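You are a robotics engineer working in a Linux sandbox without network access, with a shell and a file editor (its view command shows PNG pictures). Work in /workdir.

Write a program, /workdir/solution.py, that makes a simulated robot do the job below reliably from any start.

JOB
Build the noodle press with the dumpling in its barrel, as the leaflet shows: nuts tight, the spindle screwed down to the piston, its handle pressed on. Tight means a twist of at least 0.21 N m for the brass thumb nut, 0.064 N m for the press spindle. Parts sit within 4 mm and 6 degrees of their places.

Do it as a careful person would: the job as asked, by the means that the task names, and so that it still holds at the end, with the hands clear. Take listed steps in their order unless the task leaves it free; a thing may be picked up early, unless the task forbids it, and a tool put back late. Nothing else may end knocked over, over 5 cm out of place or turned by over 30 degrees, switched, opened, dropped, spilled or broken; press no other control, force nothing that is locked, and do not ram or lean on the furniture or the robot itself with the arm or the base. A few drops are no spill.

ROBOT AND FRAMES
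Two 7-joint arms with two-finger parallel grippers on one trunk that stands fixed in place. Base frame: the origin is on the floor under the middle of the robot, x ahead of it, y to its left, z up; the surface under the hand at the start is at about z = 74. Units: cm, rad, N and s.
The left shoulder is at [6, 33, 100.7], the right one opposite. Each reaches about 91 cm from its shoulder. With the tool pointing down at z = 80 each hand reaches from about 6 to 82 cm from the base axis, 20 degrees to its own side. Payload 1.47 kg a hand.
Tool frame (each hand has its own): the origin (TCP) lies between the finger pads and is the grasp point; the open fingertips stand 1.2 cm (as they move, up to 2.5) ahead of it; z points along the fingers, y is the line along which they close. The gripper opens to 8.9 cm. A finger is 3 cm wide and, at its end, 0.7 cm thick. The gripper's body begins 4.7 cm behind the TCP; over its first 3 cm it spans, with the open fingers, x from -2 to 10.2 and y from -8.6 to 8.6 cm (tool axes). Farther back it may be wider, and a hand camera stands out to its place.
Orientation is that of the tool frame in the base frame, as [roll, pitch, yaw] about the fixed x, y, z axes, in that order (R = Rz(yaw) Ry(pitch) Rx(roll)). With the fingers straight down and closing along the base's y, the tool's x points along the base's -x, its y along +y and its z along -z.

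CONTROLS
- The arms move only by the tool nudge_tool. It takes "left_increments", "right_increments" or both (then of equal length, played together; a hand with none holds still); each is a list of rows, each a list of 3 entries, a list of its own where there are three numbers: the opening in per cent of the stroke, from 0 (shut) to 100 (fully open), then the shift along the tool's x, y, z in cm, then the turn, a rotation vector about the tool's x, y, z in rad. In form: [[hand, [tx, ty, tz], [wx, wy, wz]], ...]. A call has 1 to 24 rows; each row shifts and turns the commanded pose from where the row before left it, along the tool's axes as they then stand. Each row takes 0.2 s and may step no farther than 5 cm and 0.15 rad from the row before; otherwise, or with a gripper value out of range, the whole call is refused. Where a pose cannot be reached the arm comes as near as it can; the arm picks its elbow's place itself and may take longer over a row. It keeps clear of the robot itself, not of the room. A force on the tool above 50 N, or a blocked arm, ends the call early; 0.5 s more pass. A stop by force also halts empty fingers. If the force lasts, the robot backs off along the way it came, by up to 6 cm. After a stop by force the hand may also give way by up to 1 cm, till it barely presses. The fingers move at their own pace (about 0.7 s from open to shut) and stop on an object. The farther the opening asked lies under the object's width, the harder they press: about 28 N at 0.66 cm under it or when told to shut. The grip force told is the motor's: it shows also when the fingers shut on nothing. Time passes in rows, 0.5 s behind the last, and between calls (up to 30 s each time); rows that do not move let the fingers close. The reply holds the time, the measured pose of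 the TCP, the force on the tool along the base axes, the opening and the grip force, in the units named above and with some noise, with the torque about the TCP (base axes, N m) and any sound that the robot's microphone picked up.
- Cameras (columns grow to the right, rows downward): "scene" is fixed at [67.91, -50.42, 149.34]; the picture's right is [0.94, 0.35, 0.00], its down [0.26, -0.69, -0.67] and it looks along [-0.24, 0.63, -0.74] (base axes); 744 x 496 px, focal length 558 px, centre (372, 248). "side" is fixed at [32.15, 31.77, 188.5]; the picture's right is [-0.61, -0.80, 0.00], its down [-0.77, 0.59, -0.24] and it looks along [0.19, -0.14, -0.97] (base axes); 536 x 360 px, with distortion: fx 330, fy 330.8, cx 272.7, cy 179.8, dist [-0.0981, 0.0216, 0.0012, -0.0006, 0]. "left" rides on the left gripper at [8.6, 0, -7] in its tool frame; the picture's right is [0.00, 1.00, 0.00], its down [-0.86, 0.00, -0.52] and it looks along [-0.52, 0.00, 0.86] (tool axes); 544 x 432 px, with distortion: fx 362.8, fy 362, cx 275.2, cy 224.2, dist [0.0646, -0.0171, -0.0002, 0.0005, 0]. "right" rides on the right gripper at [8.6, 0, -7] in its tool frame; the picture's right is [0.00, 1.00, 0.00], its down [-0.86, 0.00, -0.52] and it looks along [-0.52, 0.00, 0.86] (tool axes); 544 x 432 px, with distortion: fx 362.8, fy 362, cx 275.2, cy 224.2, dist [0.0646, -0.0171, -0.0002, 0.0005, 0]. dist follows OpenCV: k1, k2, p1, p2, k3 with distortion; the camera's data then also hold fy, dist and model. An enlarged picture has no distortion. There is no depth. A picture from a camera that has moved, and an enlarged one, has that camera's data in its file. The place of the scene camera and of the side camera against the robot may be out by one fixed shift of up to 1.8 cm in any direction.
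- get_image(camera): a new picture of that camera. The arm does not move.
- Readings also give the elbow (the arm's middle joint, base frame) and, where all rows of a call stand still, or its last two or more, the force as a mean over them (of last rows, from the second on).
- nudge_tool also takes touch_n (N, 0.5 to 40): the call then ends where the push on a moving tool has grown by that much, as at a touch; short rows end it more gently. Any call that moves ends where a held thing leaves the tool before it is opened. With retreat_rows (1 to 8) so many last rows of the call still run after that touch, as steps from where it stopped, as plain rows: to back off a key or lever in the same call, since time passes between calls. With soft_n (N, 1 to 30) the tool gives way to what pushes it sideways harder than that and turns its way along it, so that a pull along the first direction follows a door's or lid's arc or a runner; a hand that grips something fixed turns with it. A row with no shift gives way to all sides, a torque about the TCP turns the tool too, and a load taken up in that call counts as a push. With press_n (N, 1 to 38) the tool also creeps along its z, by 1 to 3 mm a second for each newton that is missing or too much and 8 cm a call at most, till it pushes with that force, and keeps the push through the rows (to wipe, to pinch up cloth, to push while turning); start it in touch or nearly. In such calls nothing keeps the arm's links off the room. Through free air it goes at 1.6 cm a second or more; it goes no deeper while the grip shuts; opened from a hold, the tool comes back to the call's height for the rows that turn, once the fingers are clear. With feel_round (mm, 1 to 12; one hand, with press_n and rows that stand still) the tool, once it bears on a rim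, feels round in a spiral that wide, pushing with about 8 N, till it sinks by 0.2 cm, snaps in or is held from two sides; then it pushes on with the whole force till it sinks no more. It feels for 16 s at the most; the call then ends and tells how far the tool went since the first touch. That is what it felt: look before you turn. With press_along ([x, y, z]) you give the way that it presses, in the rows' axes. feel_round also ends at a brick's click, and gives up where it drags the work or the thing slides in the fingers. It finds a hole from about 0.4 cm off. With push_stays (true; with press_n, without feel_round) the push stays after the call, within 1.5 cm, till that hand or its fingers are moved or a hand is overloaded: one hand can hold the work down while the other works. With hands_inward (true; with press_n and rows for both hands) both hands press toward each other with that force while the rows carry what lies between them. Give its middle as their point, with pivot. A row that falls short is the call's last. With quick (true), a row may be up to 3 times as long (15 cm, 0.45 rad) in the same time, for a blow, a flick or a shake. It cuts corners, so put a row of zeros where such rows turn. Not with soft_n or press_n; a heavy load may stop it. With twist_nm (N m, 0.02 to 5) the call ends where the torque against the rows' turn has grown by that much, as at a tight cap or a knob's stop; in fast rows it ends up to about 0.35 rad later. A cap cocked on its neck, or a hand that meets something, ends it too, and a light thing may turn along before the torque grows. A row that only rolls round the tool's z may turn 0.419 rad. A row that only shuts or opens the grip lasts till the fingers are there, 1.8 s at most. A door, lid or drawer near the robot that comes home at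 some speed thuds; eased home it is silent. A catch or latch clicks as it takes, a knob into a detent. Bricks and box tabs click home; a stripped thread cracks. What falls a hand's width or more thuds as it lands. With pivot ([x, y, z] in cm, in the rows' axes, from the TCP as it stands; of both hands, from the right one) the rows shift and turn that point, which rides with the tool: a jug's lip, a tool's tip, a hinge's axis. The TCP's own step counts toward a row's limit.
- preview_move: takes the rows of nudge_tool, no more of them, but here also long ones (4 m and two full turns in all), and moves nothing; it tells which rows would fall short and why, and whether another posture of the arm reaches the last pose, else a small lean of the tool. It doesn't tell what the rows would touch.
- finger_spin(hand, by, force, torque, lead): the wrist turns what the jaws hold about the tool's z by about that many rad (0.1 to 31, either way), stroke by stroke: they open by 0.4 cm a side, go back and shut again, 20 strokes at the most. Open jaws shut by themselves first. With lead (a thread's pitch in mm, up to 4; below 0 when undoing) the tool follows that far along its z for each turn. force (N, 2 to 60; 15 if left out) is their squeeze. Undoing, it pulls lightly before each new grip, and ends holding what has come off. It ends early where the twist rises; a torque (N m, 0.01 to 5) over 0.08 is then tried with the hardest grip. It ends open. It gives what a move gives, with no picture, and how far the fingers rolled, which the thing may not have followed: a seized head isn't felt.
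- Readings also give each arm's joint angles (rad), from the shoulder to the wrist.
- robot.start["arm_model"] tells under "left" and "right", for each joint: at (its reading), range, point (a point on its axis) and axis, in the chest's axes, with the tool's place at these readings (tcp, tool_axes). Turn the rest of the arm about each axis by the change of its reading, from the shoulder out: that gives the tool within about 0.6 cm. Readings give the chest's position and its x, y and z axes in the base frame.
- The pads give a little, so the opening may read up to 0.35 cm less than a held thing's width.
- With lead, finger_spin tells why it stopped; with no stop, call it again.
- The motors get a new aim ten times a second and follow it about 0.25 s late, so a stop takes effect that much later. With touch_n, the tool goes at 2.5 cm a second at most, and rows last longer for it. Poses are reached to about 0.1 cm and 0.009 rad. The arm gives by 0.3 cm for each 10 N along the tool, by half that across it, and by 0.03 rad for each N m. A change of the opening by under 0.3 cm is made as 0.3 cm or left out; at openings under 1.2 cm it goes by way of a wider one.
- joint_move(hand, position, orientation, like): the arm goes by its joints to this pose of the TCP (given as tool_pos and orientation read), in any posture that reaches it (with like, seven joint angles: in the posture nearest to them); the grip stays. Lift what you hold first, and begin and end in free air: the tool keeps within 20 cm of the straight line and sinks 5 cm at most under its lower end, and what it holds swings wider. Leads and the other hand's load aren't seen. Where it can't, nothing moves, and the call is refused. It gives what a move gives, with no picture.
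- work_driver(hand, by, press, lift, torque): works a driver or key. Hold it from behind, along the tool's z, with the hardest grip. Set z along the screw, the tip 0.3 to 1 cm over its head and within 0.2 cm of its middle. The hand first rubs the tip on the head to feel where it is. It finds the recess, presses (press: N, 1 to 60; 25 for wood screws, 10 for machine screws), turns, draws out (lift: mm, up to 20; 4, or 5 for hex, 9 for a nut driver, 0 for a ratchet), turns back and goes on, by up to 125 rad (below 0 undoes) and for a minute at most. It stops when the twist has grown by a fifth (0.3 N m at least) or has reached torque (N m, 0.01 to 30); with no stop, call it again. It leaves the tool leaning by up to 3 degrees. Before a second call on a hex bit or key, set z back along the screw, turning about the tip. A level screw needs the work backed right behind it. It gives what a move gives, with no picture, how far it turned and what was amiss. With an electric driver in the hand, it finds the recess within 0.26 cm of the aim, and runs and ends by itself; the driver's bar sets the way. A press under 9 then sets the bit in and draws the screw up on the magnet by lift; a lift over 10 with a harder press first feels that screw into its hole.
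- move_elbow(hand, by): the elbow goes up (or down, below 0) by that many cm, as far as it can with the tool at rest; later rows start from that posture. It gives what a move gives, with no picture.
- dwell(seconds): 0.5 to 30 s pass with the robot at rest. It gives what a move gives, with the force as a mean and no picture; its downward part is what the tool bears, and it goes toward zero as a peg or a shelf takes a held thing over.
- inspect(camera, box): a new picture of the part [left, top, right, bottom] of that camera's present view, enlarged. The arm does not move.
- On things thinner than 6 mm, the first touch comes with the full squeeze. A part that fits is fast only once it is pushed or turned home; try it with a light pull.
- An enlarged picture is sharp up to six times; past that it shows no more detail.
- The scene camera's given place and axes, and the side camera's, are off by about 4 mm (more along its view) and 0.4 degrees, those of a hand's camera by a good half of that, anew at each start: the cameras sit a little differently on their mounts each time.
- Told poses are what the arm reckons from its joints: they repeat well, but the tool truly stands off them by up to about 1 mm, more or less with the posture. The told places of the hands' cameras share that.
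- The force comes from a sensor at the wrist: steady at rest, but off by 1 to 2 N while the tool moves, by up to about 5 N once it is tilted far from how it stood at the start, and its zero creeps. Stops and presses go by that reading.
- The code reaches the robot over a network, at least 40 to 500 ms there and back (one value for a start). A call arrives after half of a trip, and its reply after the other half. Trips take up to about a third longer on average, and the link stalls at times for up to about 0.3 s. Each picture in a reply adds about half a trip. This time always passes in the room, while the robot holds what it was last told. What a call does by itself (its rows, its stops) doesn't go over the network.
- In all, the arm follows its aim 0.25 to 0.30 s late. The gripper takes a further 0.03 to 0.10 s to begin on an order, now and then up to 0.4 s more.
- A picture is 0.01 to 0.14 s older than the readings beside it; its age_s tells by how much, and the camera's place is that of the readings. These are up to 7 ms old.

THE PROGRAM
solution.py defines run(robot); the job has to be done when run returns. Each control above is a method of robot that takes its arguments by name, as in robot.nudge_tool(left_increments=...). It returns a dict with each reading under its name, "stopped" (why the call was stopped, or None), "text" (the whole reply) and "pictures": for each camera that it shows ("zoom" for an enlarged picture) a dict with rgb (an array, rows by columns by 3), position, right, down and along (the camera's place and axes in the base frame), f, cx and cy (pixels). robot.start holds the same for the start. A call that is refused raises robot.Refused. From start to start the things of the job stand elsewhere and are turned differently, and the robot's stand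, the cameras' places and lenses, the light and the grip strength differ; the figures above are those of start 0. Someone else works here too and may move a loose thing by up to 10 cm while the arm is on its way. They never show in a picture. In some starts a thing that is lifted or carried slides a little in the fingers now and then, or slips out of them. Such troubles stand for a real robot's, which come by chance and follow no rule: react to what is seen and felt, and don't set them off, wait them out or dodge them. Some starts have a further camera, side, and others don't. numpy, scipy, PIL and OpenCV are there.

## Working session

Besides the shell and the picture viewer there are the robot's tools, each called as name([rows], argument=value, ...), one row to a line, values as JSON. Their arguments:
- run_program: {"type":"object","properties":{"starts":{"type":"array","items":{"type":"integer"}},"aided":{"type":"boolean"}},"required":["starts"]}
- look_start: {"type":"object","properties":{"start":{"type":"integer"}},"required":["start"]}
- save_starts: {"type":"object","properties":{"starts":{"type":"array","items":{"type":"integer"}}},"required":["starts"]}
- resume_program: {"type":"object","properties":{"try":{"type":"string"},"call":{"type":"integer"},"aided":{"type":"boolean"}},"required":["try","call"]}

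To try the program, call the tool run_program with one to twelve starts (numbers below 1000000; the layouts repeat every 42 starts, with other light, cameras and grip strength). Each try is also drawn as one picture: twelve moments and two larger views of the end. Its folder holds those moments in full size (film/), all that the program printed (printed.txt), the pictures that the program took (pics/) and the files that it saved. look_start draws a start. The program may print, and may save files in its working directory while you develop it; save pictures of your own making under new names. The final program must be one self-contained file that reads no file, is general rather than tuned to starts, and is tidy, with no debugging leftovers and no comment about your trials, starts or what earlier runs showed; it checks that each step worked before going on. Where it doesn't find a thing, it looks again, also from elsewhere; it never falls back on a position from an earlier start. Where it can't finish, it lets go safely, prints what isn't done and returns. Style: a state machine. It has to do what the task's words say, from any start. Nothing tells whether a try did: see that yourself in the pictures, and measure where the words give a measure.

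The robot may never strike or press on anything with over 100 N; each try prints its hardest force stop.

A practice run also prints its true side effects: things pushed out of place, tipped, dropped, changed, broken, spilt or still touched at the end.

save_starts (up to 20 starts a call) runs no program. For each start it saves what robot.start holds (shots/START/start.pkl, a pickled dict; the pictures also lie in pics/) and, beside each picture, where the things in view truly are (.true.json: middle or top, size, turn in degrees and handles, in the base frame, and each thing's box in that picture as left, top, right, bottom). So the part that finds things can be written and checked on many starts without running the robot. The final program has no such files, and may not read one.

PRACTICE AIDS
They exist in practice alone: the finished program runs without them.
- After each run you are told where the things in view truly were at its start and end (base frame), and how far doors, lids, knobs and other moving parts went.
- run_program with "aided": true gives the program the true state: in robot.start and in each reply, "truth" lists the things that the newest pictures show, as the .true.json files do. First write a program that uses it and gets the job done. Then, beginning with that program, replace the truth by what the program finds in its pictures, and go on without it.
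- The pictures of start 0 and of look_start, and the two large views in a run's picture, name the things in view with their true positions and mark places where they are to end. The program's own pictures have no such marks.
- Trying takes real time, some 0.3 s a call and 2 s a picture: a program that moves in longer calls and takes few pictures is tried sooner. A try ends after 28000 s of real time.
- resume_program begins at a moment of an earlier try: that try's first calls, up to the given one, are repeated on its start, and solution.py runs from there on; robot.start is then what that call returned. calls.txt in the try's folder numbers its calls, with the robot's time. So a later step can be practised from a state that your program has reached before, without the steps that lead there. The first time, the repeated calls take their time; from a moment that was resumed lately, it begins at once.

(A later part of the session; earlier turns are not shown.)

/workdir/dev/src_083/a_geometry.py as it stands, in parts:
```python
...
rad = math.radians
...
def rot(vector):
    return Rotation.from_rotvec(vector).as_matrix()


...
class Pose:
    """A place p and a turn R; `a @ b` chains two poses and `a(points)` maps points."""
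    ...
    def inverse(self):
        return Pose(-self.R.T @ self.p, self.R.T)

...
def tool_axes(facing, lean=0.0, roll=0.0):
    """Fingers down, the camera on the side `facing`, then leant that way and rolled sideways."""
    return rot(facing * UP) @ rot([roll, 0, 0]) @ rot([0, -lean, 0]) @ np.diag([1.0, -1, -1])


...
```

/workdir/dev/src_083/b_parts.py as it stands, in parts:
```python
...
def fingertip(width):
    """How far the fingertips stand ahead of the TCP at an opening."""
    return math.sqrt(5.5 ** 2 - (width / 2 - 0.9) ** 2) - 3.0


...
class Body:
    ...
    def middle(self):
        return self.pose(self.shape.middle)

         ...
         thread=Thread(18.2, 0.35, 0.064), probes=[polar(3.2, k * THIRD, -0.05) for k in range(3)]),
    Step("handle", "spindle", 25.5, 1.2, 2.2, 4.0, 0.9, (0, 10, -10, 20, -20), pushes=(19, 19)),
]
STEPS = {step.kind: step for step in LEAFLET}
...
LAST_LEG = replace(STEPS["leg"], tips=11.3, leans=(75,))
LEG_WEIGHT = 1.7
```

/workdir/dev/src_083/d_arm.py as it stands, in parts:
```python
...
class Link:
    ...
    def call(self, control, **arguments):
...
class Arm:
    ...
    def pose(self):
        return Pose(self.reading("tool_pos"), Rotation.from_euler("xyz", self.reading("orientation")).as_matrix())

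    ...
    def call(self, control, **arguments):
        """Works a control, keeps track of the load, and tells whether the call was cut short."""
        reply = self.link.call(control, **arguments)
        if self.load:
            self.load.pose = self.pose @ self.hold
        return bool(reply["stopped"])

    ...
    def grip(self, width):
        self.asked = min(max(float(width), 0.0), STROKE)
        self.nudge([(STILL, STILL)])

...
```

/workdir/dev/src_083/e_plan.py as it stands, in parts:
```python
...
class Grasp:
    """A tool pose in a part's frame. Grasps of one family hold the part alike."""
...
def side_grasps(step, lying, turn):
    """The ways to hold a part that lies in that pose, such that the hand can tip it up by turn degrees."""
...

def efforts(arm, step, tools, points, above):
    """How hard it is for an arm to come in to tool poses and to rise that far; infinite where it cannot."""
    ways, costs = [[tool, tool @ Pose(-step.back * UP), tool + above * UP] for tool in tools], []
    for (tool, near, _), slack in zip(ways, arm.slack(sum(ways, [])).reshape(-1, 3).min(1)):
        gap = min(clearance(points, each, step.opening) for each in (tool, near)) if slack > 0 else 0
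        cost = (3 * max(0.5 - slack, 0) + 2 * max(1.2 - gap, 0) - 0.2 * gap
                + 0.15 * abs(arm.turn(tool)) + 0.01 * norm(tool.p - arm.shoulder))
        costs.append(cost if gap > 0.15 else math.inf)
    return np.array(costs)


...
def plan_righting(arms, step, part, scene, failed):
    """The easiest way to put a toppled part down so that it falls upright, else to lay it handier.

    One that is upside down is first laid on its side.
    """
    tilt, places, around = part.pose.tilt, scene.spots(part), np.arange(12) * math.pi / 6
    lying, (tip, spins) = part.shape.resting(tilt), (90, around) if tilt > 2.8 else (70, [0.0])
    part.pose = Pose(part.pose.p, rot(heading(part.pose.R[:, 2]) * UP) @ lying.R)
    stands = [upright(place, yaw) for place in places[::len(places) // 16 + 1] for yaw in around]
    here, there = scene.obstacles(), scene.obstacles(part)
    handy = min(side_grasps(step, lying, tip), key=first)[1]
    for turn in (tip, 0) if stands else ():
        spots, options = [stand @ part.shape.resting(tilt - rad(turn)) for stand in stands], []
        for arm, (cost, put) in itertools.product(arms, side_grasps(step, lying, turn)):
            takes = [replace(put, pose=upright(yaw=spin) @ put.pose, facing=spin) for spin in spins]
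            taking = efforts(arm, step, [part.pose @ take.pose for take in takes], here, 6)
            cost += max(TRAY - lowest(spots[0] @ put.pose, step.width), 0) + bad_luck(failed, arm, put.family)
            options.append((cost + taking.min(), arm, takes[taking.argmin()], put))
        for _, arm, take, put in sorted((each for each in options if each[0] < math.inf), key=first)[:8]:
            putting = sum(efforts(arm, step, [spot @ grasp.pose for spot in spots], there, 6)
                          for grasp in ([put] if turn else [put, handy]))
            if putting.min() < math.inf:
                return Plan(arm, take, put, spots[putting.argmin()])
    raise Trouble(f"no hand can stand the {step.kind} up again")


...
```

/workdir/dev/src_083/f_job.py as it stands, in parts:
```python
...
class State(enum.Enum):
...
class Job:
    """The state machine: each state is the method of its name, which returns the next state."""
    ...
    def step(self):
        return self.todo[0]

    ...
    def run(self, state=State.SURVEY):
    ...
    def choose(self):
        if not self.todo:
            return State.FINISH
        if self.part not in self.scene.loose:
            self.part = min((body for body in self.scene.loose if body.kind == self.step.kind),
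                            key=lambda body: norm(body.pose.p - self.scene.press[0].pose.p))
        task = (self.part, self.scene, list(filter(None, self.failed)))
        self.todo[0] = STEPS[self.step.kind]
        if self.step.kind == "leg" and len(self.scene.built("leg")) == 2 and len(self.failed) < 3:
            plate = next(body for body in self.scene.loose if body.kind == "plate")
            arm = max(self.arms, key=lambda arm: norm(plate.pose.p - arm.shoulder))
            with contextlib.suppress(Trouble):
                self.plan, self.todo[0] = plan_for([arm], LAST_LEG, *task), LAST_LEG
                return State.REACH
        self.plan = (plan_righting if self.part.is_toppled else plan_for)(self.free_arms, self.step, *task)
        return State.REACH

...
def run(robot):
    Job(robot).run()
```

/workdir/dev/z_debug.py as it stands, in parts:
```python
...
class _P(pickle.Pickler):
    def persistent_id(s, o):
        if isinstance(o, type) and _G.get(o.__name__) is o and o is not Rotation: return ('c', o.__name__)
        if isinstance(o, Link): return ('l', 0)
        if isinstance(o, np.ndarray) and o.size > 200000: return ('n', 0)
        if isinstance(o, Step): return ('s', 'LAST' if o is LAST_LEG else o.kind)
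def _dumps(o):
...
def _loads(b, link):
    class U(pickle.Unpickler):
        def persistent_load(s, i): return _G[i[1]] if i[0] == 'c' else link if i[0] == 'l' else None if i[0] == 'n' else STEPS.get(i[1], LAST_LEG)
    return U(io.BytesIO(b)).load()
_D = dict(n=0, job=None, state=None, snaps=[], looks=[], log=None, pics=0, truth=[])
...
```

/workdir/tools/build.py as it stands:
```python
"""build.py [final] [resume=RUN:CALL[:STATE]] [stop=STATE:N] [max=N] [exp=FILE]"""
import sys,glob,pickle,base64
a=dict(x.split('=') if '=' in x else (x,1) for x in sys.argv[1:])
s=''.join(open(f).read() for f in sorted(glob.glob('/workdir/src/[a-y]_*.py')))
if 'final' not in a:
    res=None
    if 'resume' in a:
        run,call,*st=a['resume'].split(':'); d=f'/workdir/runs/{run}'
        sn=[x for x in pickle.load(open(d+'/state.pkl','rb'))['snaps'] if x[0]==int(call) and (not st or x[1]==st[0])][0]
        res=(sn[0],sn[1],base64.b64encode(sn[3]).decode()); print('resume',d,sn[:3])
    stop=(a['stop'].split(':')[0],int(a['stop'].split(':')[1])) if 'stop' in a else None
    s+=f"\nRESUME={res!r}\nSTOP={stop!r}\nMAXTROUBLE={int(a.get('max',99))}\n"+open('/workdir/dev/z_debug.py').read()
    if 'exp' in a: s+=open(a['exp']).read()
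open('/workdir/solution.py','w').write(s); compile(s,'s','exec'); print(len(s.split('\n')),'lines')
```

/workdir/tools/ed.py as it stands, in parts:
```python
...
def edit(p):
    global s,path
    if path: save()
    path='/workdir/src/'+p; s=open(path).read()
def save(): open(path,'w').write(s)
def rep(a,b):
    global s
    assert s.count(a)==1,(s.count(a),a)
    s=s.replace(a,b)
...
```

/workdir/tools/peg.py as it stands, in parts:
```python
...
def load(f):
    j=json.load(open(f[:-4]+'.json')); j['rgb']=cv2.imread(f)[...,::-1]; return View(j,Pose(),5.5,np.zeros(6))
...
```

View /tmp/o.png

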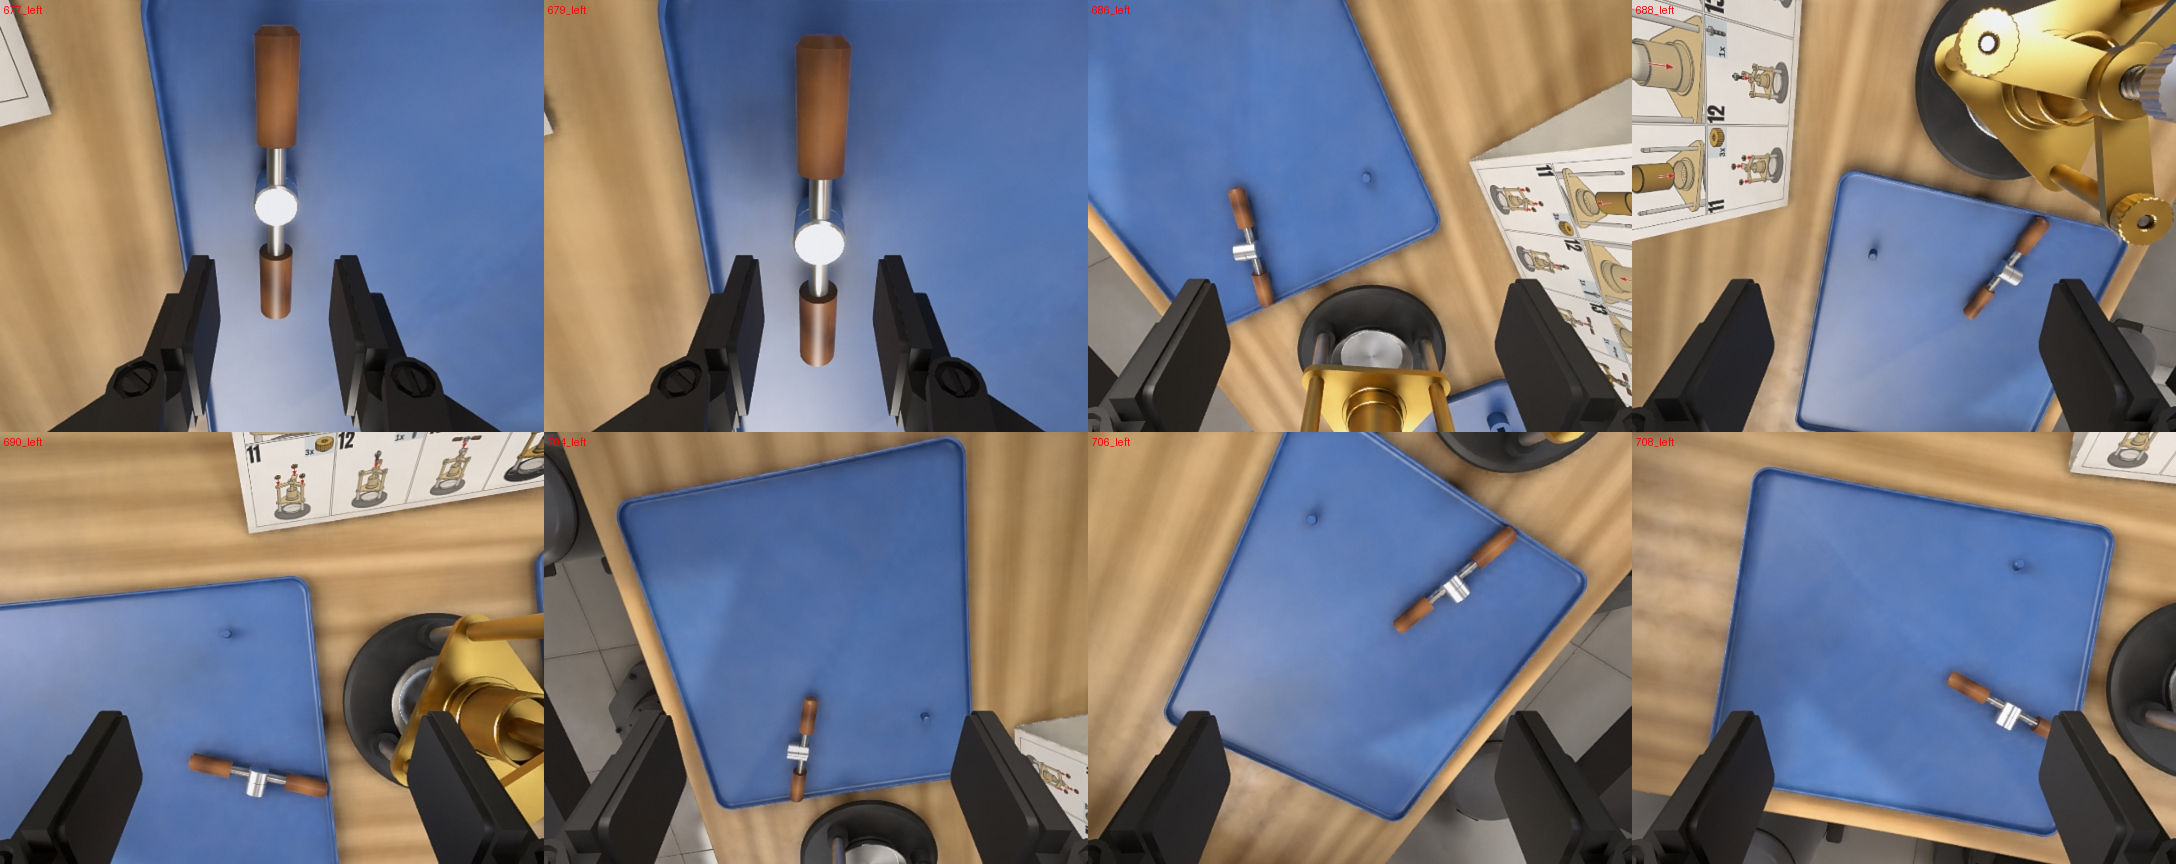

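```bash
cd /workdir && echo "--- not done"; grep -l "Not done" runs/0[4-8]*/printed.txt | while read f; do echo "$f: $(grep -v '^  ' $f | uniq -c | sed 's/^ *//' | cut -c1-75 | tail -4 | tr '\n' '|')"; done | cut -c1-330; echo "--- drops by part"; cat runs/0[4-8]*/printed.txt | grep -E "left the tool|not in the fingers" | cut -d: -f1 | sort | uniq -c | sort -rn; echo; grep -E "^handle" runs/0[3-8]*/printed.txt | cut -c1-170 | uniq -c
```

```text
--- not done
runs/041_start34/printed.txt: 1 barrel: it is not where it was|6 barrel: no hand can bring the barrel to the press|1 Not done: barrel, dumpling, piston, sleeve, sleeve, sleeve, yoke, nut, nu|1 clock 671.4 calls 261 left to do 12|
runs/041_start39/printed.txt: 1 cup: it is not where it was|2 cup: no hand can bring the cup to the press|1 Not done: cup, barrel, dumpling, piston, sleeve, sleeve, sleeve, yoke, nu|1 clock 624.1 calls 293 left to do 13|
runs/045_start21/printed.txt: 1 dish: it is not where it was|6 dish: no hand can bring the dish to the press|1 Not done: dish, leg, leg, leg, plate, cup, barrel, dumpling, piston, slee|1 clock 481.1 calls 213 left to do 18|
runs/047_start84/printed.txt: 1 nut: the left hand fell short: stopped in row 10 (left hand): the held th|3 nut: no hand can bring the nut to the press|1 Not done: nut, nut, spindle, handle|1 clock 1234.9 calls 515 left to do 4|
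runs/048_start84/printed.txt: 6 nut: the left hand finds no free way|1 Not done: nut, nut, spindle, handle|1 clock 1215.1 calls 494 left to do 4|
runs/049_start84/printed.txt: 6 nut: no hand can stand the nut up again|1 Not done: nut, nut, spindle, handle|1 clock 1310.3 calls 516 left to do 4|
runs/051_start0/printed.txt: 3 piston: it does not come to rest in its place|1 GAVE UP piston|1 Not done: piston, sleeve, sleeve, sleeve, yoke, nut, nut, nut, spindle, h|1 clock 909.4 calls 411 left to do 10|
runs/051_start2/printed.txt: 4 cup: no hand can stand the cup up again|1 GAVE UP cup|1 Not done: cup, barrel, dumpling, piston, sleeve, sleeve, sleeve, yoke, nu|1 clock 656.3 calls 268 left to do 13|
runs/051_start3/printed.txt: 3 yoke: it is nowhere to be seen|1 GAVE UP yoke|1 Not done: yoke, nut, nut, nut, spindle, handle|1 clock 1356.0 calls 554 left to do 6|
runs/051_start4/printed.txt: 4 leg: it does not go in|1 GAVE UP leg|1 Not done: leg, leg, leg, plate, cup, barrel, dumpling, piston, sleeve, sl|1 clock 450.1 calls 191 left to do 17|
runs/051_start5/printed.txt: 1 cup: it is not where it was|1 GAVE UP cup|1 Not done: cup, barrel, dumpling, piston, sleeve, sleeve, sleeve, yoke, nu|1 clock 577.1 calls 278 left to do 13|
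runs/051_start6/printed.txt: 2 cup: the fingers met something on their way in|1 GAVE UP cup|1 Not done: cup, barrel, dumpling, piston, sleeve, sleeve, sleeve, yoke, nu|1 clock 581.4 calls 250 left to do 13|
runs/051_start7/printed.txt: 1 sleeve: it is nowhere to be seen|1 GAVE UP sleeve|1 Not done: sleeve, sleeve, sleeve, yoke, nut, nut, nut, spindle, handle|1 clock 926.0 calls 448 left to do 9|
runs/051_start8/printed.txt: 3 nut: it does not come to rest in its place|1 GAVE UP nut|1 Not done: nut, spindle, handle|1 clock 1954.1 calls 772 left to do 3|
runs/051_start9/printed.txt: 4 piston: no hand can stand the piston up again|1 GAVE UP piston|1 Not done: piston, sleeve, sleeve, sleeve, yoke, nut, nut, nut, spindle, h|1 clock 2047.9 calls 738 left to do 10|
runs/052_start102/printed.txt: 1 leg: it is not in the fingers|1 leg: it is nowhere to be seen|1 Not done: leg, leg, plate, cup, barrel, dumpling, piston, sleeve, sleeve,|1 clock 1050.3 calls 431 left to do 16|
runs/052_start98/printed.txt: 1 leg: the right hand fell short: stopped in row 5 (right hand): the held t|7 leg: it is nowhere to be seen|1 Not done: leg, leg, plate, cup, barrel, dumpling, piston, sleeve, sleeve,|1 clock 1201.5 calls 444 left to do 16|
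runs/053_start117/printed.txt: 8 leg: it does not go in|1 Not done: leg, leg, plate, cup, barrel, dumpling, piston, sleeve, sleeve,|1 clock 654.7 calls 301 left to do 16|
runs/057_start133/printed.txt: 1 leg: it is not in its place|7 leg: it is nowhere to be seen|1 Not done: leg, leg, plate, cup, barrel, dumpling, piston, sleeve, sleeve,|1 clock 873.5 calls 403 left to do 16|
runs/057_start139/printed.txt: 1 leg: it is not in its place|4 leg: it is nowhere to be seen|1 Not done: leg, leg, plate, cup, barrel, dumpling, piston, sleeve, sleeve,|1 clock 959.6 calls 372 left to do 16|
runs/064_start159/printed.txt: 1 leg: the press has been moved|1 leg: it is not in its place|6 leg: it is nowhere to be seen|1 Not done: leg, plate, cup, barrel, dumpling, piston, sleeve, sleeve, slee|
runs/064_start160/printed.txt: 1 dumpling: it is not where it was|1 nut: it does not get tight|7 nut: no hand can turn the nut|1 Not done: nut, nut, nut, spindle, handle|
runs/066_start169/printed.txt: 1 leg: the press has been moved|1 leg: it is not in its place|6 leg: it is nowhere to be seen|1 Not done: leg, plate, cup, barrel, dumpling, piston, sleeve, sleeve, slee|
runs/066_start171/printed.txt: 5 leg: the press is nowhere to be seen|1 leg: the press has been moved|2 leg: the press is nowhere to be seen|1 Not done: leg, plate, cup, barrel, dumpling, piston, sleeve, sleeve, slee|
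runs/066_start172/printed.txt: 1 leg: the press has been moved|1 leg: it is not in its place|6 leg: it is nowhere to be seen|1 Not done: leg, plate, cup, barrel, dumpling, piston, sleeve, sleeve, slee|
runs/076_start184/printed.txt: 8 leg: it does not go in|1 Not done: leg, plate, cup, barrel, dumpling, piston, sleeve, sleeve, slee|
runs/083_start197/printed.txt: 1 handle: the left hand fell short: stopped in row 5 (left hand): the held |7 handle: it is nowhere to be seen|1 Not done: handle|
--- drops by part
     28 dumpling
     11 nut
      9 dish
      8 plate
      6 yoke
      6 handle
      3 piston
      3 leg
      2 spindle
      2 cup
      1 sleeve
      1 barrel
      1 D2 3.65 clock 496.0 w 3.67 g 1.7 f [-0.5, 1.5, -0.1] stopped in row 1 (left hand)

      1 runs/032_start2/printed.txt:handle: the left hand fell short: stopped in row 5 (left hand): the held thing left the tool; the commanded pose is now the measured one
      1 runs/051_start1/printed.txt:handle: dropped
      1 runs/052_start101/printed.txt:handle: it is not in the fingers
      1 runs/052_start96/printed.txt:handle: the left hand fell short: stopped in row 1 (left hand): the held thing left the tool; the commanded pose is now the measured one
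      1 runs/052_start96/printed.txt:handle: it does not go in
      1 runs/057_start134/printed.txt:handle: it is not in the fingers
      1 runs/057_start135/printed.txt:handle: it is not in the fingers
      1 runs/063_start147/printed.txt:handle: it is not in the fingers
      1 runs/083_start193/printed.txt:handle: the left hand fell short: None
      1 runs/083_start197/printed.txt:handle: the left hand fell short: stopped in row 5 (left hand): the held thing left the tool; the commanded pose is now the measured one
      7 runs/083_start197/printed.txt:handle: it is nowhere to be seen
```

```bash
cd /workdir && sed -n 1,150p src/e_plan.py; grep -n "def tool_axes" -A8 src/a_geometry.py; sed -n '/^def search/,/^def find_trays/p' src/c_vision.py | head -90; sed -n '/^def follow_sliding/,/^def [a-eg-z]/p' src/c_vision.py | head -60
```

```text
# ---------------------------------------------------------------------------- planning

SAFE = 2.2   # the gap that a travelling hand keeps to everything
IN_HOLDERS = ("leg", "spindle")
ON_ALL_LEGS = ("plate", "yoke")     # these tip in the fingers where one leg misses its hole


class Scene:
    """What is known to stand on the table."""

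    def __init__(self):
        self.trays = []
        self.loose = []     # parts that are still to be built in
        self.press = []     # the foot, and the parts on it in their order
        self.holders = []
        self.hands = []     # the one that holds the last leg, while it does

    @property
    def bodies(self):
        return self.loose + self.press + self.holders + self.hands

    def built(self, kind):
        return [body for body in self.press if body.kind == kind]

    def depth(self, points):
        """How far inside a tray points lie."""
        return np.max([tray.depth(points) for tray in self.trays], 0)

    def floor(self, places):
        """The height at which a part comes to lie that falls on places; not a number on the leaflet."""
        on_leaflet = np.max([tray.pose.local(places)[:, 0] - tray.half[0] for tray in self.trays], 0) > 1.5
        on_foot = norm((places - self.press[0].pose.p)[:, :2], axis=1) < 9
        heights = [TRAY, TABLE + STEPS["dish"].seat, np.nan]
        return np.select([self.depth(places) > 0, on_foot, on_leaflet], heights, TABLE)

    def sunk(self, body):
        """How far a body seems to reach into the trays or the table."""
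        return (np.where(self.depth(body.skin) > 1, TRAY, TABLE) - body.skin[:, 2]).max()

    def is_free(self, body, gap):
        """Whether a body keeps that gap to all else that is known; below zero they may touch."""
        others = self.loose + self.press + ([] if body.kind in STANDS else self.holders)
        return all(norm(a.middle - b.middle) > 1 and a.shape.distance(a.pose.local(b.skin)).min() > gap
                   for other in others if other is not body
                   and norm(other.middle - body.middle) < 25 for a, b in ((body, other), (other, body)))

    def obstacles(self, *but):
        """Points on all but some bodies, on the trays' rims, and on the leaflet that leans behind them."""
        points = [body.skin for body in self.bodies if body not in but]
        for tray in self.trays:
            sheet = grid((15, 0), (15, 40), 2.0, 0).reshape(-1, 3)
            sheet = np.c_[tray.half[0] + 2.5 + 0.45 * sheet[:, 0], sheet[:, 1], TABLE + sheet[:, 0]]
            points += [tray.rim, tray.pose(sheet)]
        return np.concatenate(points or [np.zeros((1, 3))])

    def guides(self, step):
        """The bodies that the step's next part goes on or in."""
        guides, number = self.built(step.guide), len(self.built(step.kind))
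        return guides[number:number + 1] if len(guides) == step.count else guides

    def place(self, step):
        """Where the step's next part is let go."""
        foot, guides = self.press[0].pose, self.guides(step)
        middle, yaw = np.mean([guide.top for guide in guides], 0), foot.yaw
        if step.kind == "leg":
            taken = [round(heading(foot.local(leg.pose.p)) / THIRD) % 3 for leg in self.built("leg")]
            socket = min({0, 1, 2}.difference(taken))
            middle, yaw = foot(CORNERS[socket]), yaw + socket * THIRD
        elif len(guides) == 3:
            yaw += np.mean([wrap(heading(leg.top - middle) - yaw, THIRD) for leg in guides])
        return upright([*middle[:2], foot.p[2] + step.seat], yaw)

    def aims(self, step):
        """The points of the guides that the step's next part meets first."""
        points = np.concatenate([guide.skin for guide in self.guides(step)])
        gaps = SHAPES[step.kind].distance((self.place(step) + step.entry * UP).local(points))
        return points[gaps < gaps.min() + 0.5] + 0.1 * UP

    def spots(self, part):
        """Free places on the trays where a part can be put down, nearest to the press first."""
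        places = np.concatenate([tray.pose(grid((0, 0), tray.half - part.shape.radius - 2, 2.5, TRAY).reshape(-1, 3))
                                 for tray in self.trays])
        for body in self.bodies:
            if body is not part:
                places = places[norm((places - body.middle)[:, :2], axis=1) > body.shape.radius + part.shape.radius + 3]
        return sorted(places, key=lambda place: norm(place - self.press[0].pose.p))


def clearance(points, tool, width):
    """The gap between a hand and the nearest of some points, up to 3 cm."""
    boxes, local = hand_boxes(width), tool.local(points)
    local = local[((local > boxes.min((0, 1)) - 3) & (local < boxes.max((0, 1)) + 3)).all(1)]
    outside = np.maximum(boxes[:, 0, None] - local, local - boxes[:, 1, None])
    return norm(np.maximum(outside, 0), axis=-1).min(initial=3.0)


def lowest(tool, width):
    """The height of a hand's lowest corner."""
    boxes = hand_boxes(width)
    return tool.p[2] + (boxes * tool.R[2]).min(1).sum(1).min()


def room(arm, points, tool):
    """The gap round a hand and its load at a tool pose, up to 3 cm."""
    gaps = [clearance(points, tool, arm.width), lowest(tool, arm.width) - TRAY]
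    if arm.load:
        shape, pose = arm.load.shape, tool @ arm.hold + -STEPS[arm.load.kind].sag * UP
        local = pose.local(points)
        local = local[((local > shape.skin.min(0) - 3) & (local < shape.skin.max(0) + 3)).all(1)]
        gaps += [shape.distance(local).min(initial=3.0), pose(shape.skin)[:, 2].min() - TRAY]
    return min(gaps)


def lookout(arm, tools, aims, scene):
    """The tool pose from which a hand sees the most of some points, the earlier ones preferred."""
    points, others = scene.obstacles(arm.load), [body for body in scene.press if body is not arm.load]
    best = (-math.inf, None)
    for k, (tool, slack) in enumerate(zip(tools, arm.slack(tools))):
        if slack > 0 and room(arm, points, tool) > SAFE:
            load = [Body(arm.load.kind, tool @ arm.hold)] if arm.load else []
            worth = visible(aims, arm.last_view.at(tool, arm.width), others + load).mean() - 0.2 * k / len(tools)
            best = max(best, (worth, tool), key=first)
    return best[1]


def route(arm, goal, scene):
    """Poses that take an arm and its load up, across and down to goal, clear of everything."""
    start, gap = arm.pose, functools.partial(room, arm, scene.obstacles(arm.load))

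    @functools.cache
    def passable(a, b, margin):
        poses = [a, *arm.between(a, b, 1.8 * margin)]
        if norm((a.p - b.p)[:2]) < 1 and norm(rotvec(a.R.T @ b.R)) < 0.1:
            margin = min(gap(a), gap(b), margin) - 0.4
        return all(gap(pose) >= margin for pose in poses) and (arm.slack(poses[1:]) > -0.15).all()

    rises = (0, 2, 5, 9, 13, 18, 24)
    line = arm.between(start, goal, 1.0)
    middle = line[len(line) // 2]
    inward = polar(1, arm.azimuth(middle.p) + math.pi)
    vias = [[middle + pull * inward + (z - middle.p[2]) * UP] for pull in (0, 10, 20) for z in (96, 102, 107, 113)]
    ways = [[up, *via, over, goal] for up, via, over in itertools.product(
        [start + rise * UP for rise in rises], [[], *vias], [goal + rise * UP for rise in rises])]
    ways.sort(key=lambda way: norm(np.diff([pose.p for pose in [start, *way]], axis=0), axis=1).sum())
    for margin, way in itertools.product((SAFE, SAFE / 2), ways):
        if all(passable(a, b, margin) for a, b in zip([start, *way], way)):
            return way
    raise NoWay(f"the {arm.hand} hand finds no free way")
84:def tool_axes(facing, lean=0.0, roll=0.0):
85-    """Fingers down, the camera on the side `facing`, then leant that way and rolled sideways."""
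86-    return rot(facing * UP) @ rot([roll, 0, 0]) @ rot([0, -lean, 0]) @ np.diag([1.0, -1, -1])
87-
88-
89-class Prism:
90-    """A convex polygon, grown by a radius that changes with height: (z, radius) pairs."""
91-
92-    def __init__(self, profile, corners=((0, 0),), pose=None, hole=False):
def search(views, kind, rest, centre, span, floor, most, others):
    """The likeliest places of a part within span of centre, as (likeness, body).

    The part rests in pose `rest` on floor(places), which is not a number where it cannot be.
    """
    shape = SHAPES[kind]
    period = shape.period if abs(rest.R[2, 2]) > 0.99 else 2 * math.pi
    size = norm(rest(shape.skin)[:, :2], axis=1).max()
    step = min(max(0.4, size / 8), 1.0, min(span) / 15)
    places, found = grid(centre, span, step, 0).reshape(-1, 3), []
    places[:, 2] = floor(places)
    places = places[~np.isnan(places[:, 2])]
    yaws = np.arange(0, period, step / size) if period else [0.0]
    scores = grid_scores(views, kind, rest, places, yaws, step)
    while len(found) < most and scores.max(initial=0) > 0.08:
        at, turn = np.unravel_index(scores.argmax(), scores.shape)
        scores[norm(places - places[at], axis=1) < 1.5] = 0
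        near = grid(places[at], (step, step), step / 3, places[at, 2]).reshape(-1, 3)
        turns = yaws[turn] + np.linspace(-1, 1, 7) * step / size if period else yaws
        fine = grid_scores(views, kind, rest, near, turns, step / 2)
        at, turn = np.unravel_index(fine.argmax(), fine.shape)
        body = Body(kind, upright(near[at], turns[turn]) @ rest)
        seeing = [view for view in views if view.shows(body.middle)]
        if kind == "foot":
            fit(seeing, [Group([body], [0.5, 0.5, 0, 0, 0, 0])], 0.5, others)
            body.pose = upright(body.pose.p, socket_yaw(views, body))
        fit(seeing, [Group([body], [0.5, 0.5, 0, 0, 0, 0.1 * bool(period)])], 0.4, others)
        score = likeness(seeing, [body], others) or 0.0
        found.append((score if kind != "dumpling" or is_pale(seeing, body) else 0.0, body))
    return found


class Tray:
    """The rectangle of a blue tray."""

    def __init__(self, corners):
        self.pose = upright([*corners.mean(0), 0], wrap(heading(corners[1] - corners[0]), math.pi / 2))
        self.half = np.abs(self.pose.local(np.c_[corners, np.zeros(4)])).mean(0)[:2]
        x, y = self.half - 0.45
        self.rim = self.pose(tube(0, 0, 0, corners=[(x, y), (-x, y), (-x, -y), (x, -y)]).ring(RIM, 0, 0.5)[0])

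    def depth(self, points):
        """How far inside the tray points lie."""
        return (self.half - np.abs(self.pose.local(points)[..., :2])).min(-1)


def find_trays(views, centre, span):
def follow_sliding(views, bodies, step, count, others):
    """Tracks bodies that may have slid on their support, by up to count steps each way."""
    frame, has_yaw = upright(bodies[0].pose.p), bool(bodies[0].shape.period or bodies[0].is_toppled)
    shifts, turn = np.arange(-count, count + 1) * step, step / LEG_CIRCLE * has_yaw
    moves = [frame @ upright([x, y, 0], yaw) @ frame.inverse()
             for x, y, yaw in itertools.product(shifts, shifts, np.unique(np.arange(-3, 4) * turn))]
    return track(views, bodies, frame, [2 * step, 2 * step, 0, 0, 0, turn / 3], moves, step, 0.02, others)


def follow_leaning(views, body, others):
    """Tracks a body that may have ridden up in its seat and tilted."""
    frame, tilts = upright(body.pose.p), np.linspace(-0.3, 0.3, 31)
    moves = [frame @ Pose(lift * UP, rot([x, y, 0])) @ frame.inverse()
             for x, y, lift in itertools.product(tilts, tilts, (0, 0.5, 1))]
    return track(views, [body], frame, [0.3, 0.3, 0.3, 0.04, 0.04, 0], moves, 0.4, 0.02, others)


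def grid(centre, span, step, z):
```

```bash
cd /workdir && export PYTHONPATH=tools:$PYTHONPATH && python3 - <<'E'
from ed import *
edit('b_parts.py')
rep('''(0, 10, -10, 20, -20), pushes=(19, 19)),''','''(0, 10, -10, 20, -20), pushes=(19, 19), falls=(90,)),''')
rep('''LEG_WEIGHT = 1.7
''','''LEG_WEIGHT = 1.7
# The bar of a handle that lies on its side is in the way at the hub, so it is taken by a wooden grip.
LYING_HANDLE = replace(STEPS["handle"], width=1.56, opening=2.6)
''')
edit('e_plan.py')
rep('''def efforts(arm, step, tools, points, above):''','''def grip_grasps(step, lying, turn):
    """The ways to hold a lying handle by a grip, such that the hand can roll it up by turn degrees."""
    for facing, end in itertools.product((90, 270), (-4.8, 4.8)):
        R = rot([0, rad(0.28 * turn), 0]) @ tool_axes(rad(facing))
        tool = Pose(lying([0, end, 1.75]) + (0.35 - fingertip(step.width)) * R[:, 2], R)
        yield 0.0, Grasp(lying.inverse() @ tool, 0, 0.0, (facing, end), step.back)


def efforts(arm, step, tools, points, above):''')
rep('''    handy = min(side_grasps(step, lying, tip), key=first)[1]
''','''    holds = functools.partial(grip_grasps if step is LYING_HANDLE else side_grasps, step, lying)
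    handy = min(holds(tip), key=first)[1]
''')
rep("itertools.product(arms, side_grasps(step, lying, turn))","itertools.product(arms, holds(turn))")
edit('f_job.py')
rep('''        self.todo[0] = STEPS[self.step.kind]
''','''        self.todo[0] = LYING_HANDLE if self.part.kind == "handle" and self.part.is_toppled else STEPS[self.part.kind]
''')
save()
E
sed -i "s/return ('s', 'LAST' if o is LAST_LEG else o.kind)/return ('s', 'LAST' if o is LAST_LEG else 'LYING' if o is LYING_HANDLE else o.kind)/; s/else STEPS.get(i\[1\], LAST_LEG)/else LYING_HANDLE if i[1] == 'LYING' else STEPS.get(i[1], LAST_LEG)/" dev/z_debug.py
cat dev/x_drop.py; ls runs | grep -E "start(29|71|113|155)$"; python3 - <<'E'
import pickle
s=pickle.load(open('/workdir/runs/063_start155/state.pkl','rb'))
print([x[:3] for x in s['snaps'][-12:]])
E
grep -n "press foot\|foot" runs/063_start155/log.txt | tail -3; sed -n '/^class View/,/^def /p' src/c_vision.py | head -50
```

```text
# drop injection
PATIENCE = 4
_X = dict(rng=None, seen=set(), armed=None)
_CH = dict(dish=0.5, plate=0.5, cup=0.6, dumpling=0.7, piston=0.8, yoke=0.5, nut=0.7, handle=1.0)
_route0 = route
_travel0 = Job.travel
def _travel(self, arm, goal, **options):
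    if _X['rng'] is None: _X['rng'] = np.random.default_rng(int(abs(self.link.robot.start['right_tool_pos'][0]) * 1000 + self.link.reply['clock'] * 10))
    rng, key = _X['rng'], len(self.todo)
    if _D['state'] is State.ALIGN and arm.load and key not in _X['seen']:
        _X['seen'].add(key)
        if rng.random() < _CH.get(self.step.kind, 0):
            way = route(arm, goal, self.scene); stops = [arm.pose, *way]
            poses = [p for a, b in zip(stops, way) for p in arm.between(a, b, 4.0)]
            k = int(rng.integers(0, max(1, int(len(poses) * 0.85))))
            steps = [a.inverse() @ b for a, b in zip([arm.pose, *poses], poses)]
            rows = [[100 * (arm.asked if i < k else min(STROKE, arm.width + 1.0)) / STROKE, s.p.tolist(), rotvec(s.R).tolist()] for i, s in enumerate(steps[:k + 3])]
            while rows:
                n = len(rows) - 20 if len(rows) > 24 else 24
                arm.call('nudge_tool', **{arm.hand + '_increments': rows[:n]}); rows = rows[n:]
            arm.grip(0)
            self.link.call('get_image', camera='scene')
            at = (poses[min(k + 1, len(poses) - 1)] @ arm.hold).p
            T = [(t['centre'], t.get('tilt')) for t in self.link.reply.get('truth', []) if t['name'].endswith(self.step.kind)]
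            print(f"DROP {self.step.kind} call {_D['n']} from {at.round(0)} press {self.scene.press[0].pose.p[:2].round(0)} -> {T}")
            raise Trouble('dropped')
    return _travel0(self, arm, goal, **options)
Job.travel = _travel
_screw0 = Job.screw
Job.screw = lambda self: self.done() if self.step.kind == 'nut' else _screw0(self)
_give0 = Job.give_up
def _give(self):
    print('GAVE UP', self.step.kind)
    if self.step.kind in ('dish', 'dumpling', 'nut') and not self.arm.load and self.part in self.scene.loose:
        self.scene.loose.remove(self.part); self.scene.holders.append(self.part); return self.done()
    return _give0(self)
Job.give_up = _give
_search0 = Job.search
def _search(self):
    r = _search0(self); print(f"   found {self.part.middle.round(1)} tilt {self.part.pose.tilt * 57.3:.0f} (call {_D['n']})"); return r
Job.search = _search
041_start29
053_start113
063_start155
[(547, 'RELEASE', 'spindle'), (548, 'CHECK', 'spindle'), (551, 'SCREW', 'spindle'), (592, 'CHOOSE', 'handle'), (592, 'REACH', 'handle'), (598, 'GRASP', 'handle'), (601, 'ALIGN', 'handle'), (605, 'SEAT', 'handle'), (608, 'RELEASE', 'handle'), (609, 'CHECK', 'handle'), (612, 'CHOOSE', ''), (612, 'FINISH', '')]
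875:      track foot+ d[-0.2  0.2 -0. ] r[0.  0.  0.3] -> [56.01 10.22 74.  ] yaw 0.4 like 0.64
930:      track foot+ d[ 0.11 -0.16 -0.  ] r[ 0.    0.   -0.19] -> [56.12 10.06 74.  ] yaw 0.2 like 0.58
946:      track foot+ d[-0.02  0.02 -0.  ] r[0.   0.   0.13] -> [56.1  10.09 74.  ] yaw 0.4 like 0.59
class View:
    """A picture without distortion, its camera's pose, and the hand that carries the camera."""

    def __init__(self, picture, tool, width, mount):
        self.f, self.centre = picture["f"], np.array([picture["cx"], picture["cy"]])
        rgb = np.ascontiguousarray(picture["rgb"], np.uint8)
        if "dist" in picture:
            def matrix(fy):
                return np.array([[self.f, 0, picture["cx"] - 0.5], [0, fy, picture["cy"] - 0.5], [0, 0, 1]])
            maps = cv2.initUndistortRectifyMap(matrix(picture.get("fy", self.f)), np.array(picture["dist"], float),
                                               None, matrix(self.f), rgb.shape[1::-1], cv2.CV_32FC1)
            rgb = cv2.remap(rgb, *maps, cv2.INTER_LINEAR, borderMode=cv2.BORDER_REPLICATE)
        self.rgb = cv2.GaussianBlur(rgb.astype(np.float32), (0, 0), 0.8)
        self.tone = np.sqrt(self.rgb + 4)
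        self.size = np.array(rgb.shape[1::-1])
        axes = np.array([picture[key] for key in ("right", "down", "along")], float).T
        self.told = Pose(picture["position"], Rotation.from_matrix(axes).as_matrix())
        self.tool, self.width, self.fields = tool, width, {}
        self.remount(mount)

    def remount(self, mount):
        """Corrects the camera's pose by a shift and a turn in the tool frame."""
        R, self.mount = self.tool.R, mount.copy()
        self.camera = Pose(self.told.p + R @ mount[:3], rot(R @ mount[3:]) @ self.told.R)

    def at(self, tool, width):
        """The same camera with the hand elsewhere and that far open, to tell what it would show."""
        view = copy.copy(self)
        view.tool, view.width, view.camera = tool, width, tool @ self.tool.inverse() @ self.camera
        return view

    def project(self, points):
        """Pixel coordinates and depths of points."""
        local = self.camera.local(points)
        depth = np.maximum(local[..., 2], 0.1)
        return local[..., :2] * (self.f / depth[..., None]) + self.centre - 0.5, depth

    def normals(self, points, tangents):
        """Unit normals, in the picture, of edges through points."""
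        normals = np.cross(self.camera.local(points), tangents @ self.camera.R)[..., :2]
        return normals / (norm(normals, axis=-1, keepdims=True) + 1e-9)

    def shows(self, points):
        """Which points lie in the picture and not behind the fingers."""
        pixels, depth = self.project(points)
        shown = ((pixels > 9) & (pixels < self.size - 10)).all(-1) & (depth > 1)
        rays = self.tool.local(points) - CAMERA + 1e-9
        for box in hand_boxes(self.width)[:8]:
            low, high = (box[0] - CAMERA) / rays, (box[1] - CAMERA) / rays
            enter, leave = np.minimum(low, high).max(-1), np.maximum(low, high).min(-1)
```

```bash
cd /workdir && cat > dev/x19.py <<'E'

def _hd(job, tag):
    for cam in (job.arm.hand, 'side', 'scene'):
        try: r = job.link.call('get_image', camera=cam)
        except Trouble: continue
        T = [(t['centre'], t['yaw'], t['tilt'], t['foot_top_z']) for t in r.get('truth', []) if 'handle' in t['name']]
        if T: break
    print(f"   {tag}: believed {job.part.middle.round(1)} tilt {job.part.pose.tilt * 57.3:.0f} true {T} (call {_D['n']})", flush=True)
_search0, _put0 = Job.search, Job.put_down
def _search(self):
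    t = time.process_time(); r = _search0(self); _hd(self, f'found in {time.process_time() - t:.0f} s'); return r
def _put(self):
    r = _put0(self); _hd(self, 'put down'); return r
Job.search, Job.put_down = _search, _put
def experiment(job):
    job.helper, job.scene.hands = None, []
    for a in job.arms: a.mount = np.zeros(6)
    arm = job.arm
    arm.load.pose = arm.pose @ arm.hold
    job.failed = [job.plan]
    job.run(State.RECOVER)
E
export PYTHONPATH=tools:$PYTHONPATH && python3 tools/build.py resume=063_start155:601:ALIGN exp=dev/x19.py max=4
```

```text
resume /workdir/runs/063_start155 (601, 'ALIGN', 'handle')
2087 lines
```

resume_program(try="083_start197", call=627, aided=true)

```text
start 197: the program ran to its end; ended at 1758 s after 170 calls; force stops 0; side effects: none; picture: runs/084_start197/film.png
truly, at the start (base frame, cm): cast iron press foot middle [56.2, 10.0, 75.6], turned -90.0 degrees; catch dish middle [45.4, 30.2, 75.2], turned -90.0 degrees; three-cornered plate middle [46.6, 50.7, 74.8], turned -90.0 degrees; three-armed yoke middle [62.1, 50.8, 75.4], turned -90.0 degrees; press leg middle [67.2, -8.5, 84.4], turned -90.0 degrees; brass sleeve middle [57.7, -8.5, 79.1], turned -90.0 degrees; press leg middle [67.2, -16.0, 84.4], turned -90.0 degrees; brass sleeve middle [57.7, -16.0, 79.1], turned -90.0 degrees; press leg middle [67.2, -23.5, 84.4], turned -90.0 degrees; brass sleeve middle [57.7, -23.5, 79.1], turned -90.0 degrees; holed die cup middle [56.4, 29.3, 75.6], turned -90.0 degrees; press barrel middle [57.7, -33.0, 77.5], turned -90.0 degrees; rice dumpling middle [43.7, -33.0, 76.1], turned -90.0 degrees; press piston middle [49.2, -23.5, 77.0], turned -90.0 degrees; brass thumb nut middle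 [42.2, -8.5, 75.1], turned -90.0 degrees; brass thumb nut middle [42.2, -16.0, 75.1], turned -90.0 degrees
truly, at the end (base frame, cm): cast iron press foot middle [56.2, 10.0, 75.6], turned -90.0 degrees; catch dish middle [56.2, 10.1, 76.2], turned -89.0 degrees; three-cornered plate middle [58.0, 10.0, 83.6], turned -90.0 degrees; three-armed yoke middle [58.0, 10.1, 94.5], turned -90.0 degrees; press leg middle [63.4, 10.0, 85.4], turned -2.0 degrees; brass sleeve middle [63.4, 10.0, 88.7], turned -58.0 degrees; press leg middle [52.6, 16.3, 85.4], turned 28.0 degrees; brass sleeve middle [52.6, 16.3, 88.7], turned -29.0 degrees; press leg middle [52.6, 3.8, 85.4], turned -31.0 degrees; brass sleeve middle [52.6, 3.8, 88.7], turned -62.0 degrees; holed die cup middle [56.2, 10.0, 84.4], turned -89.0 degrees; press barrel middle [56.3, 9.9, 86.7], turned -165.0 degrees; rice dumpling middle [56.4, 9.8, 85.3], turned -131.0 degrees; press piston middle [56.3, 10.0, 89.6], turned -120.0 degrees; brass thumb nut middle [63.4, 10.0, 95.0], turned -111.0 degrees; brass thumb nut middle [52.6, 16.3, 95.0], turned -170.0 degrees
  (call 632, SEARCH)
handle: it is nowhere to be seen
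  (call 667, SEARCH)
handle: it is nowhere to be seen
  (call 700, SEARCH)
handle: it is nowhere to be seen
  (call 738, SEARCH)
handle: it is nowhere to be seen
  (call 771, SEARCH)
```

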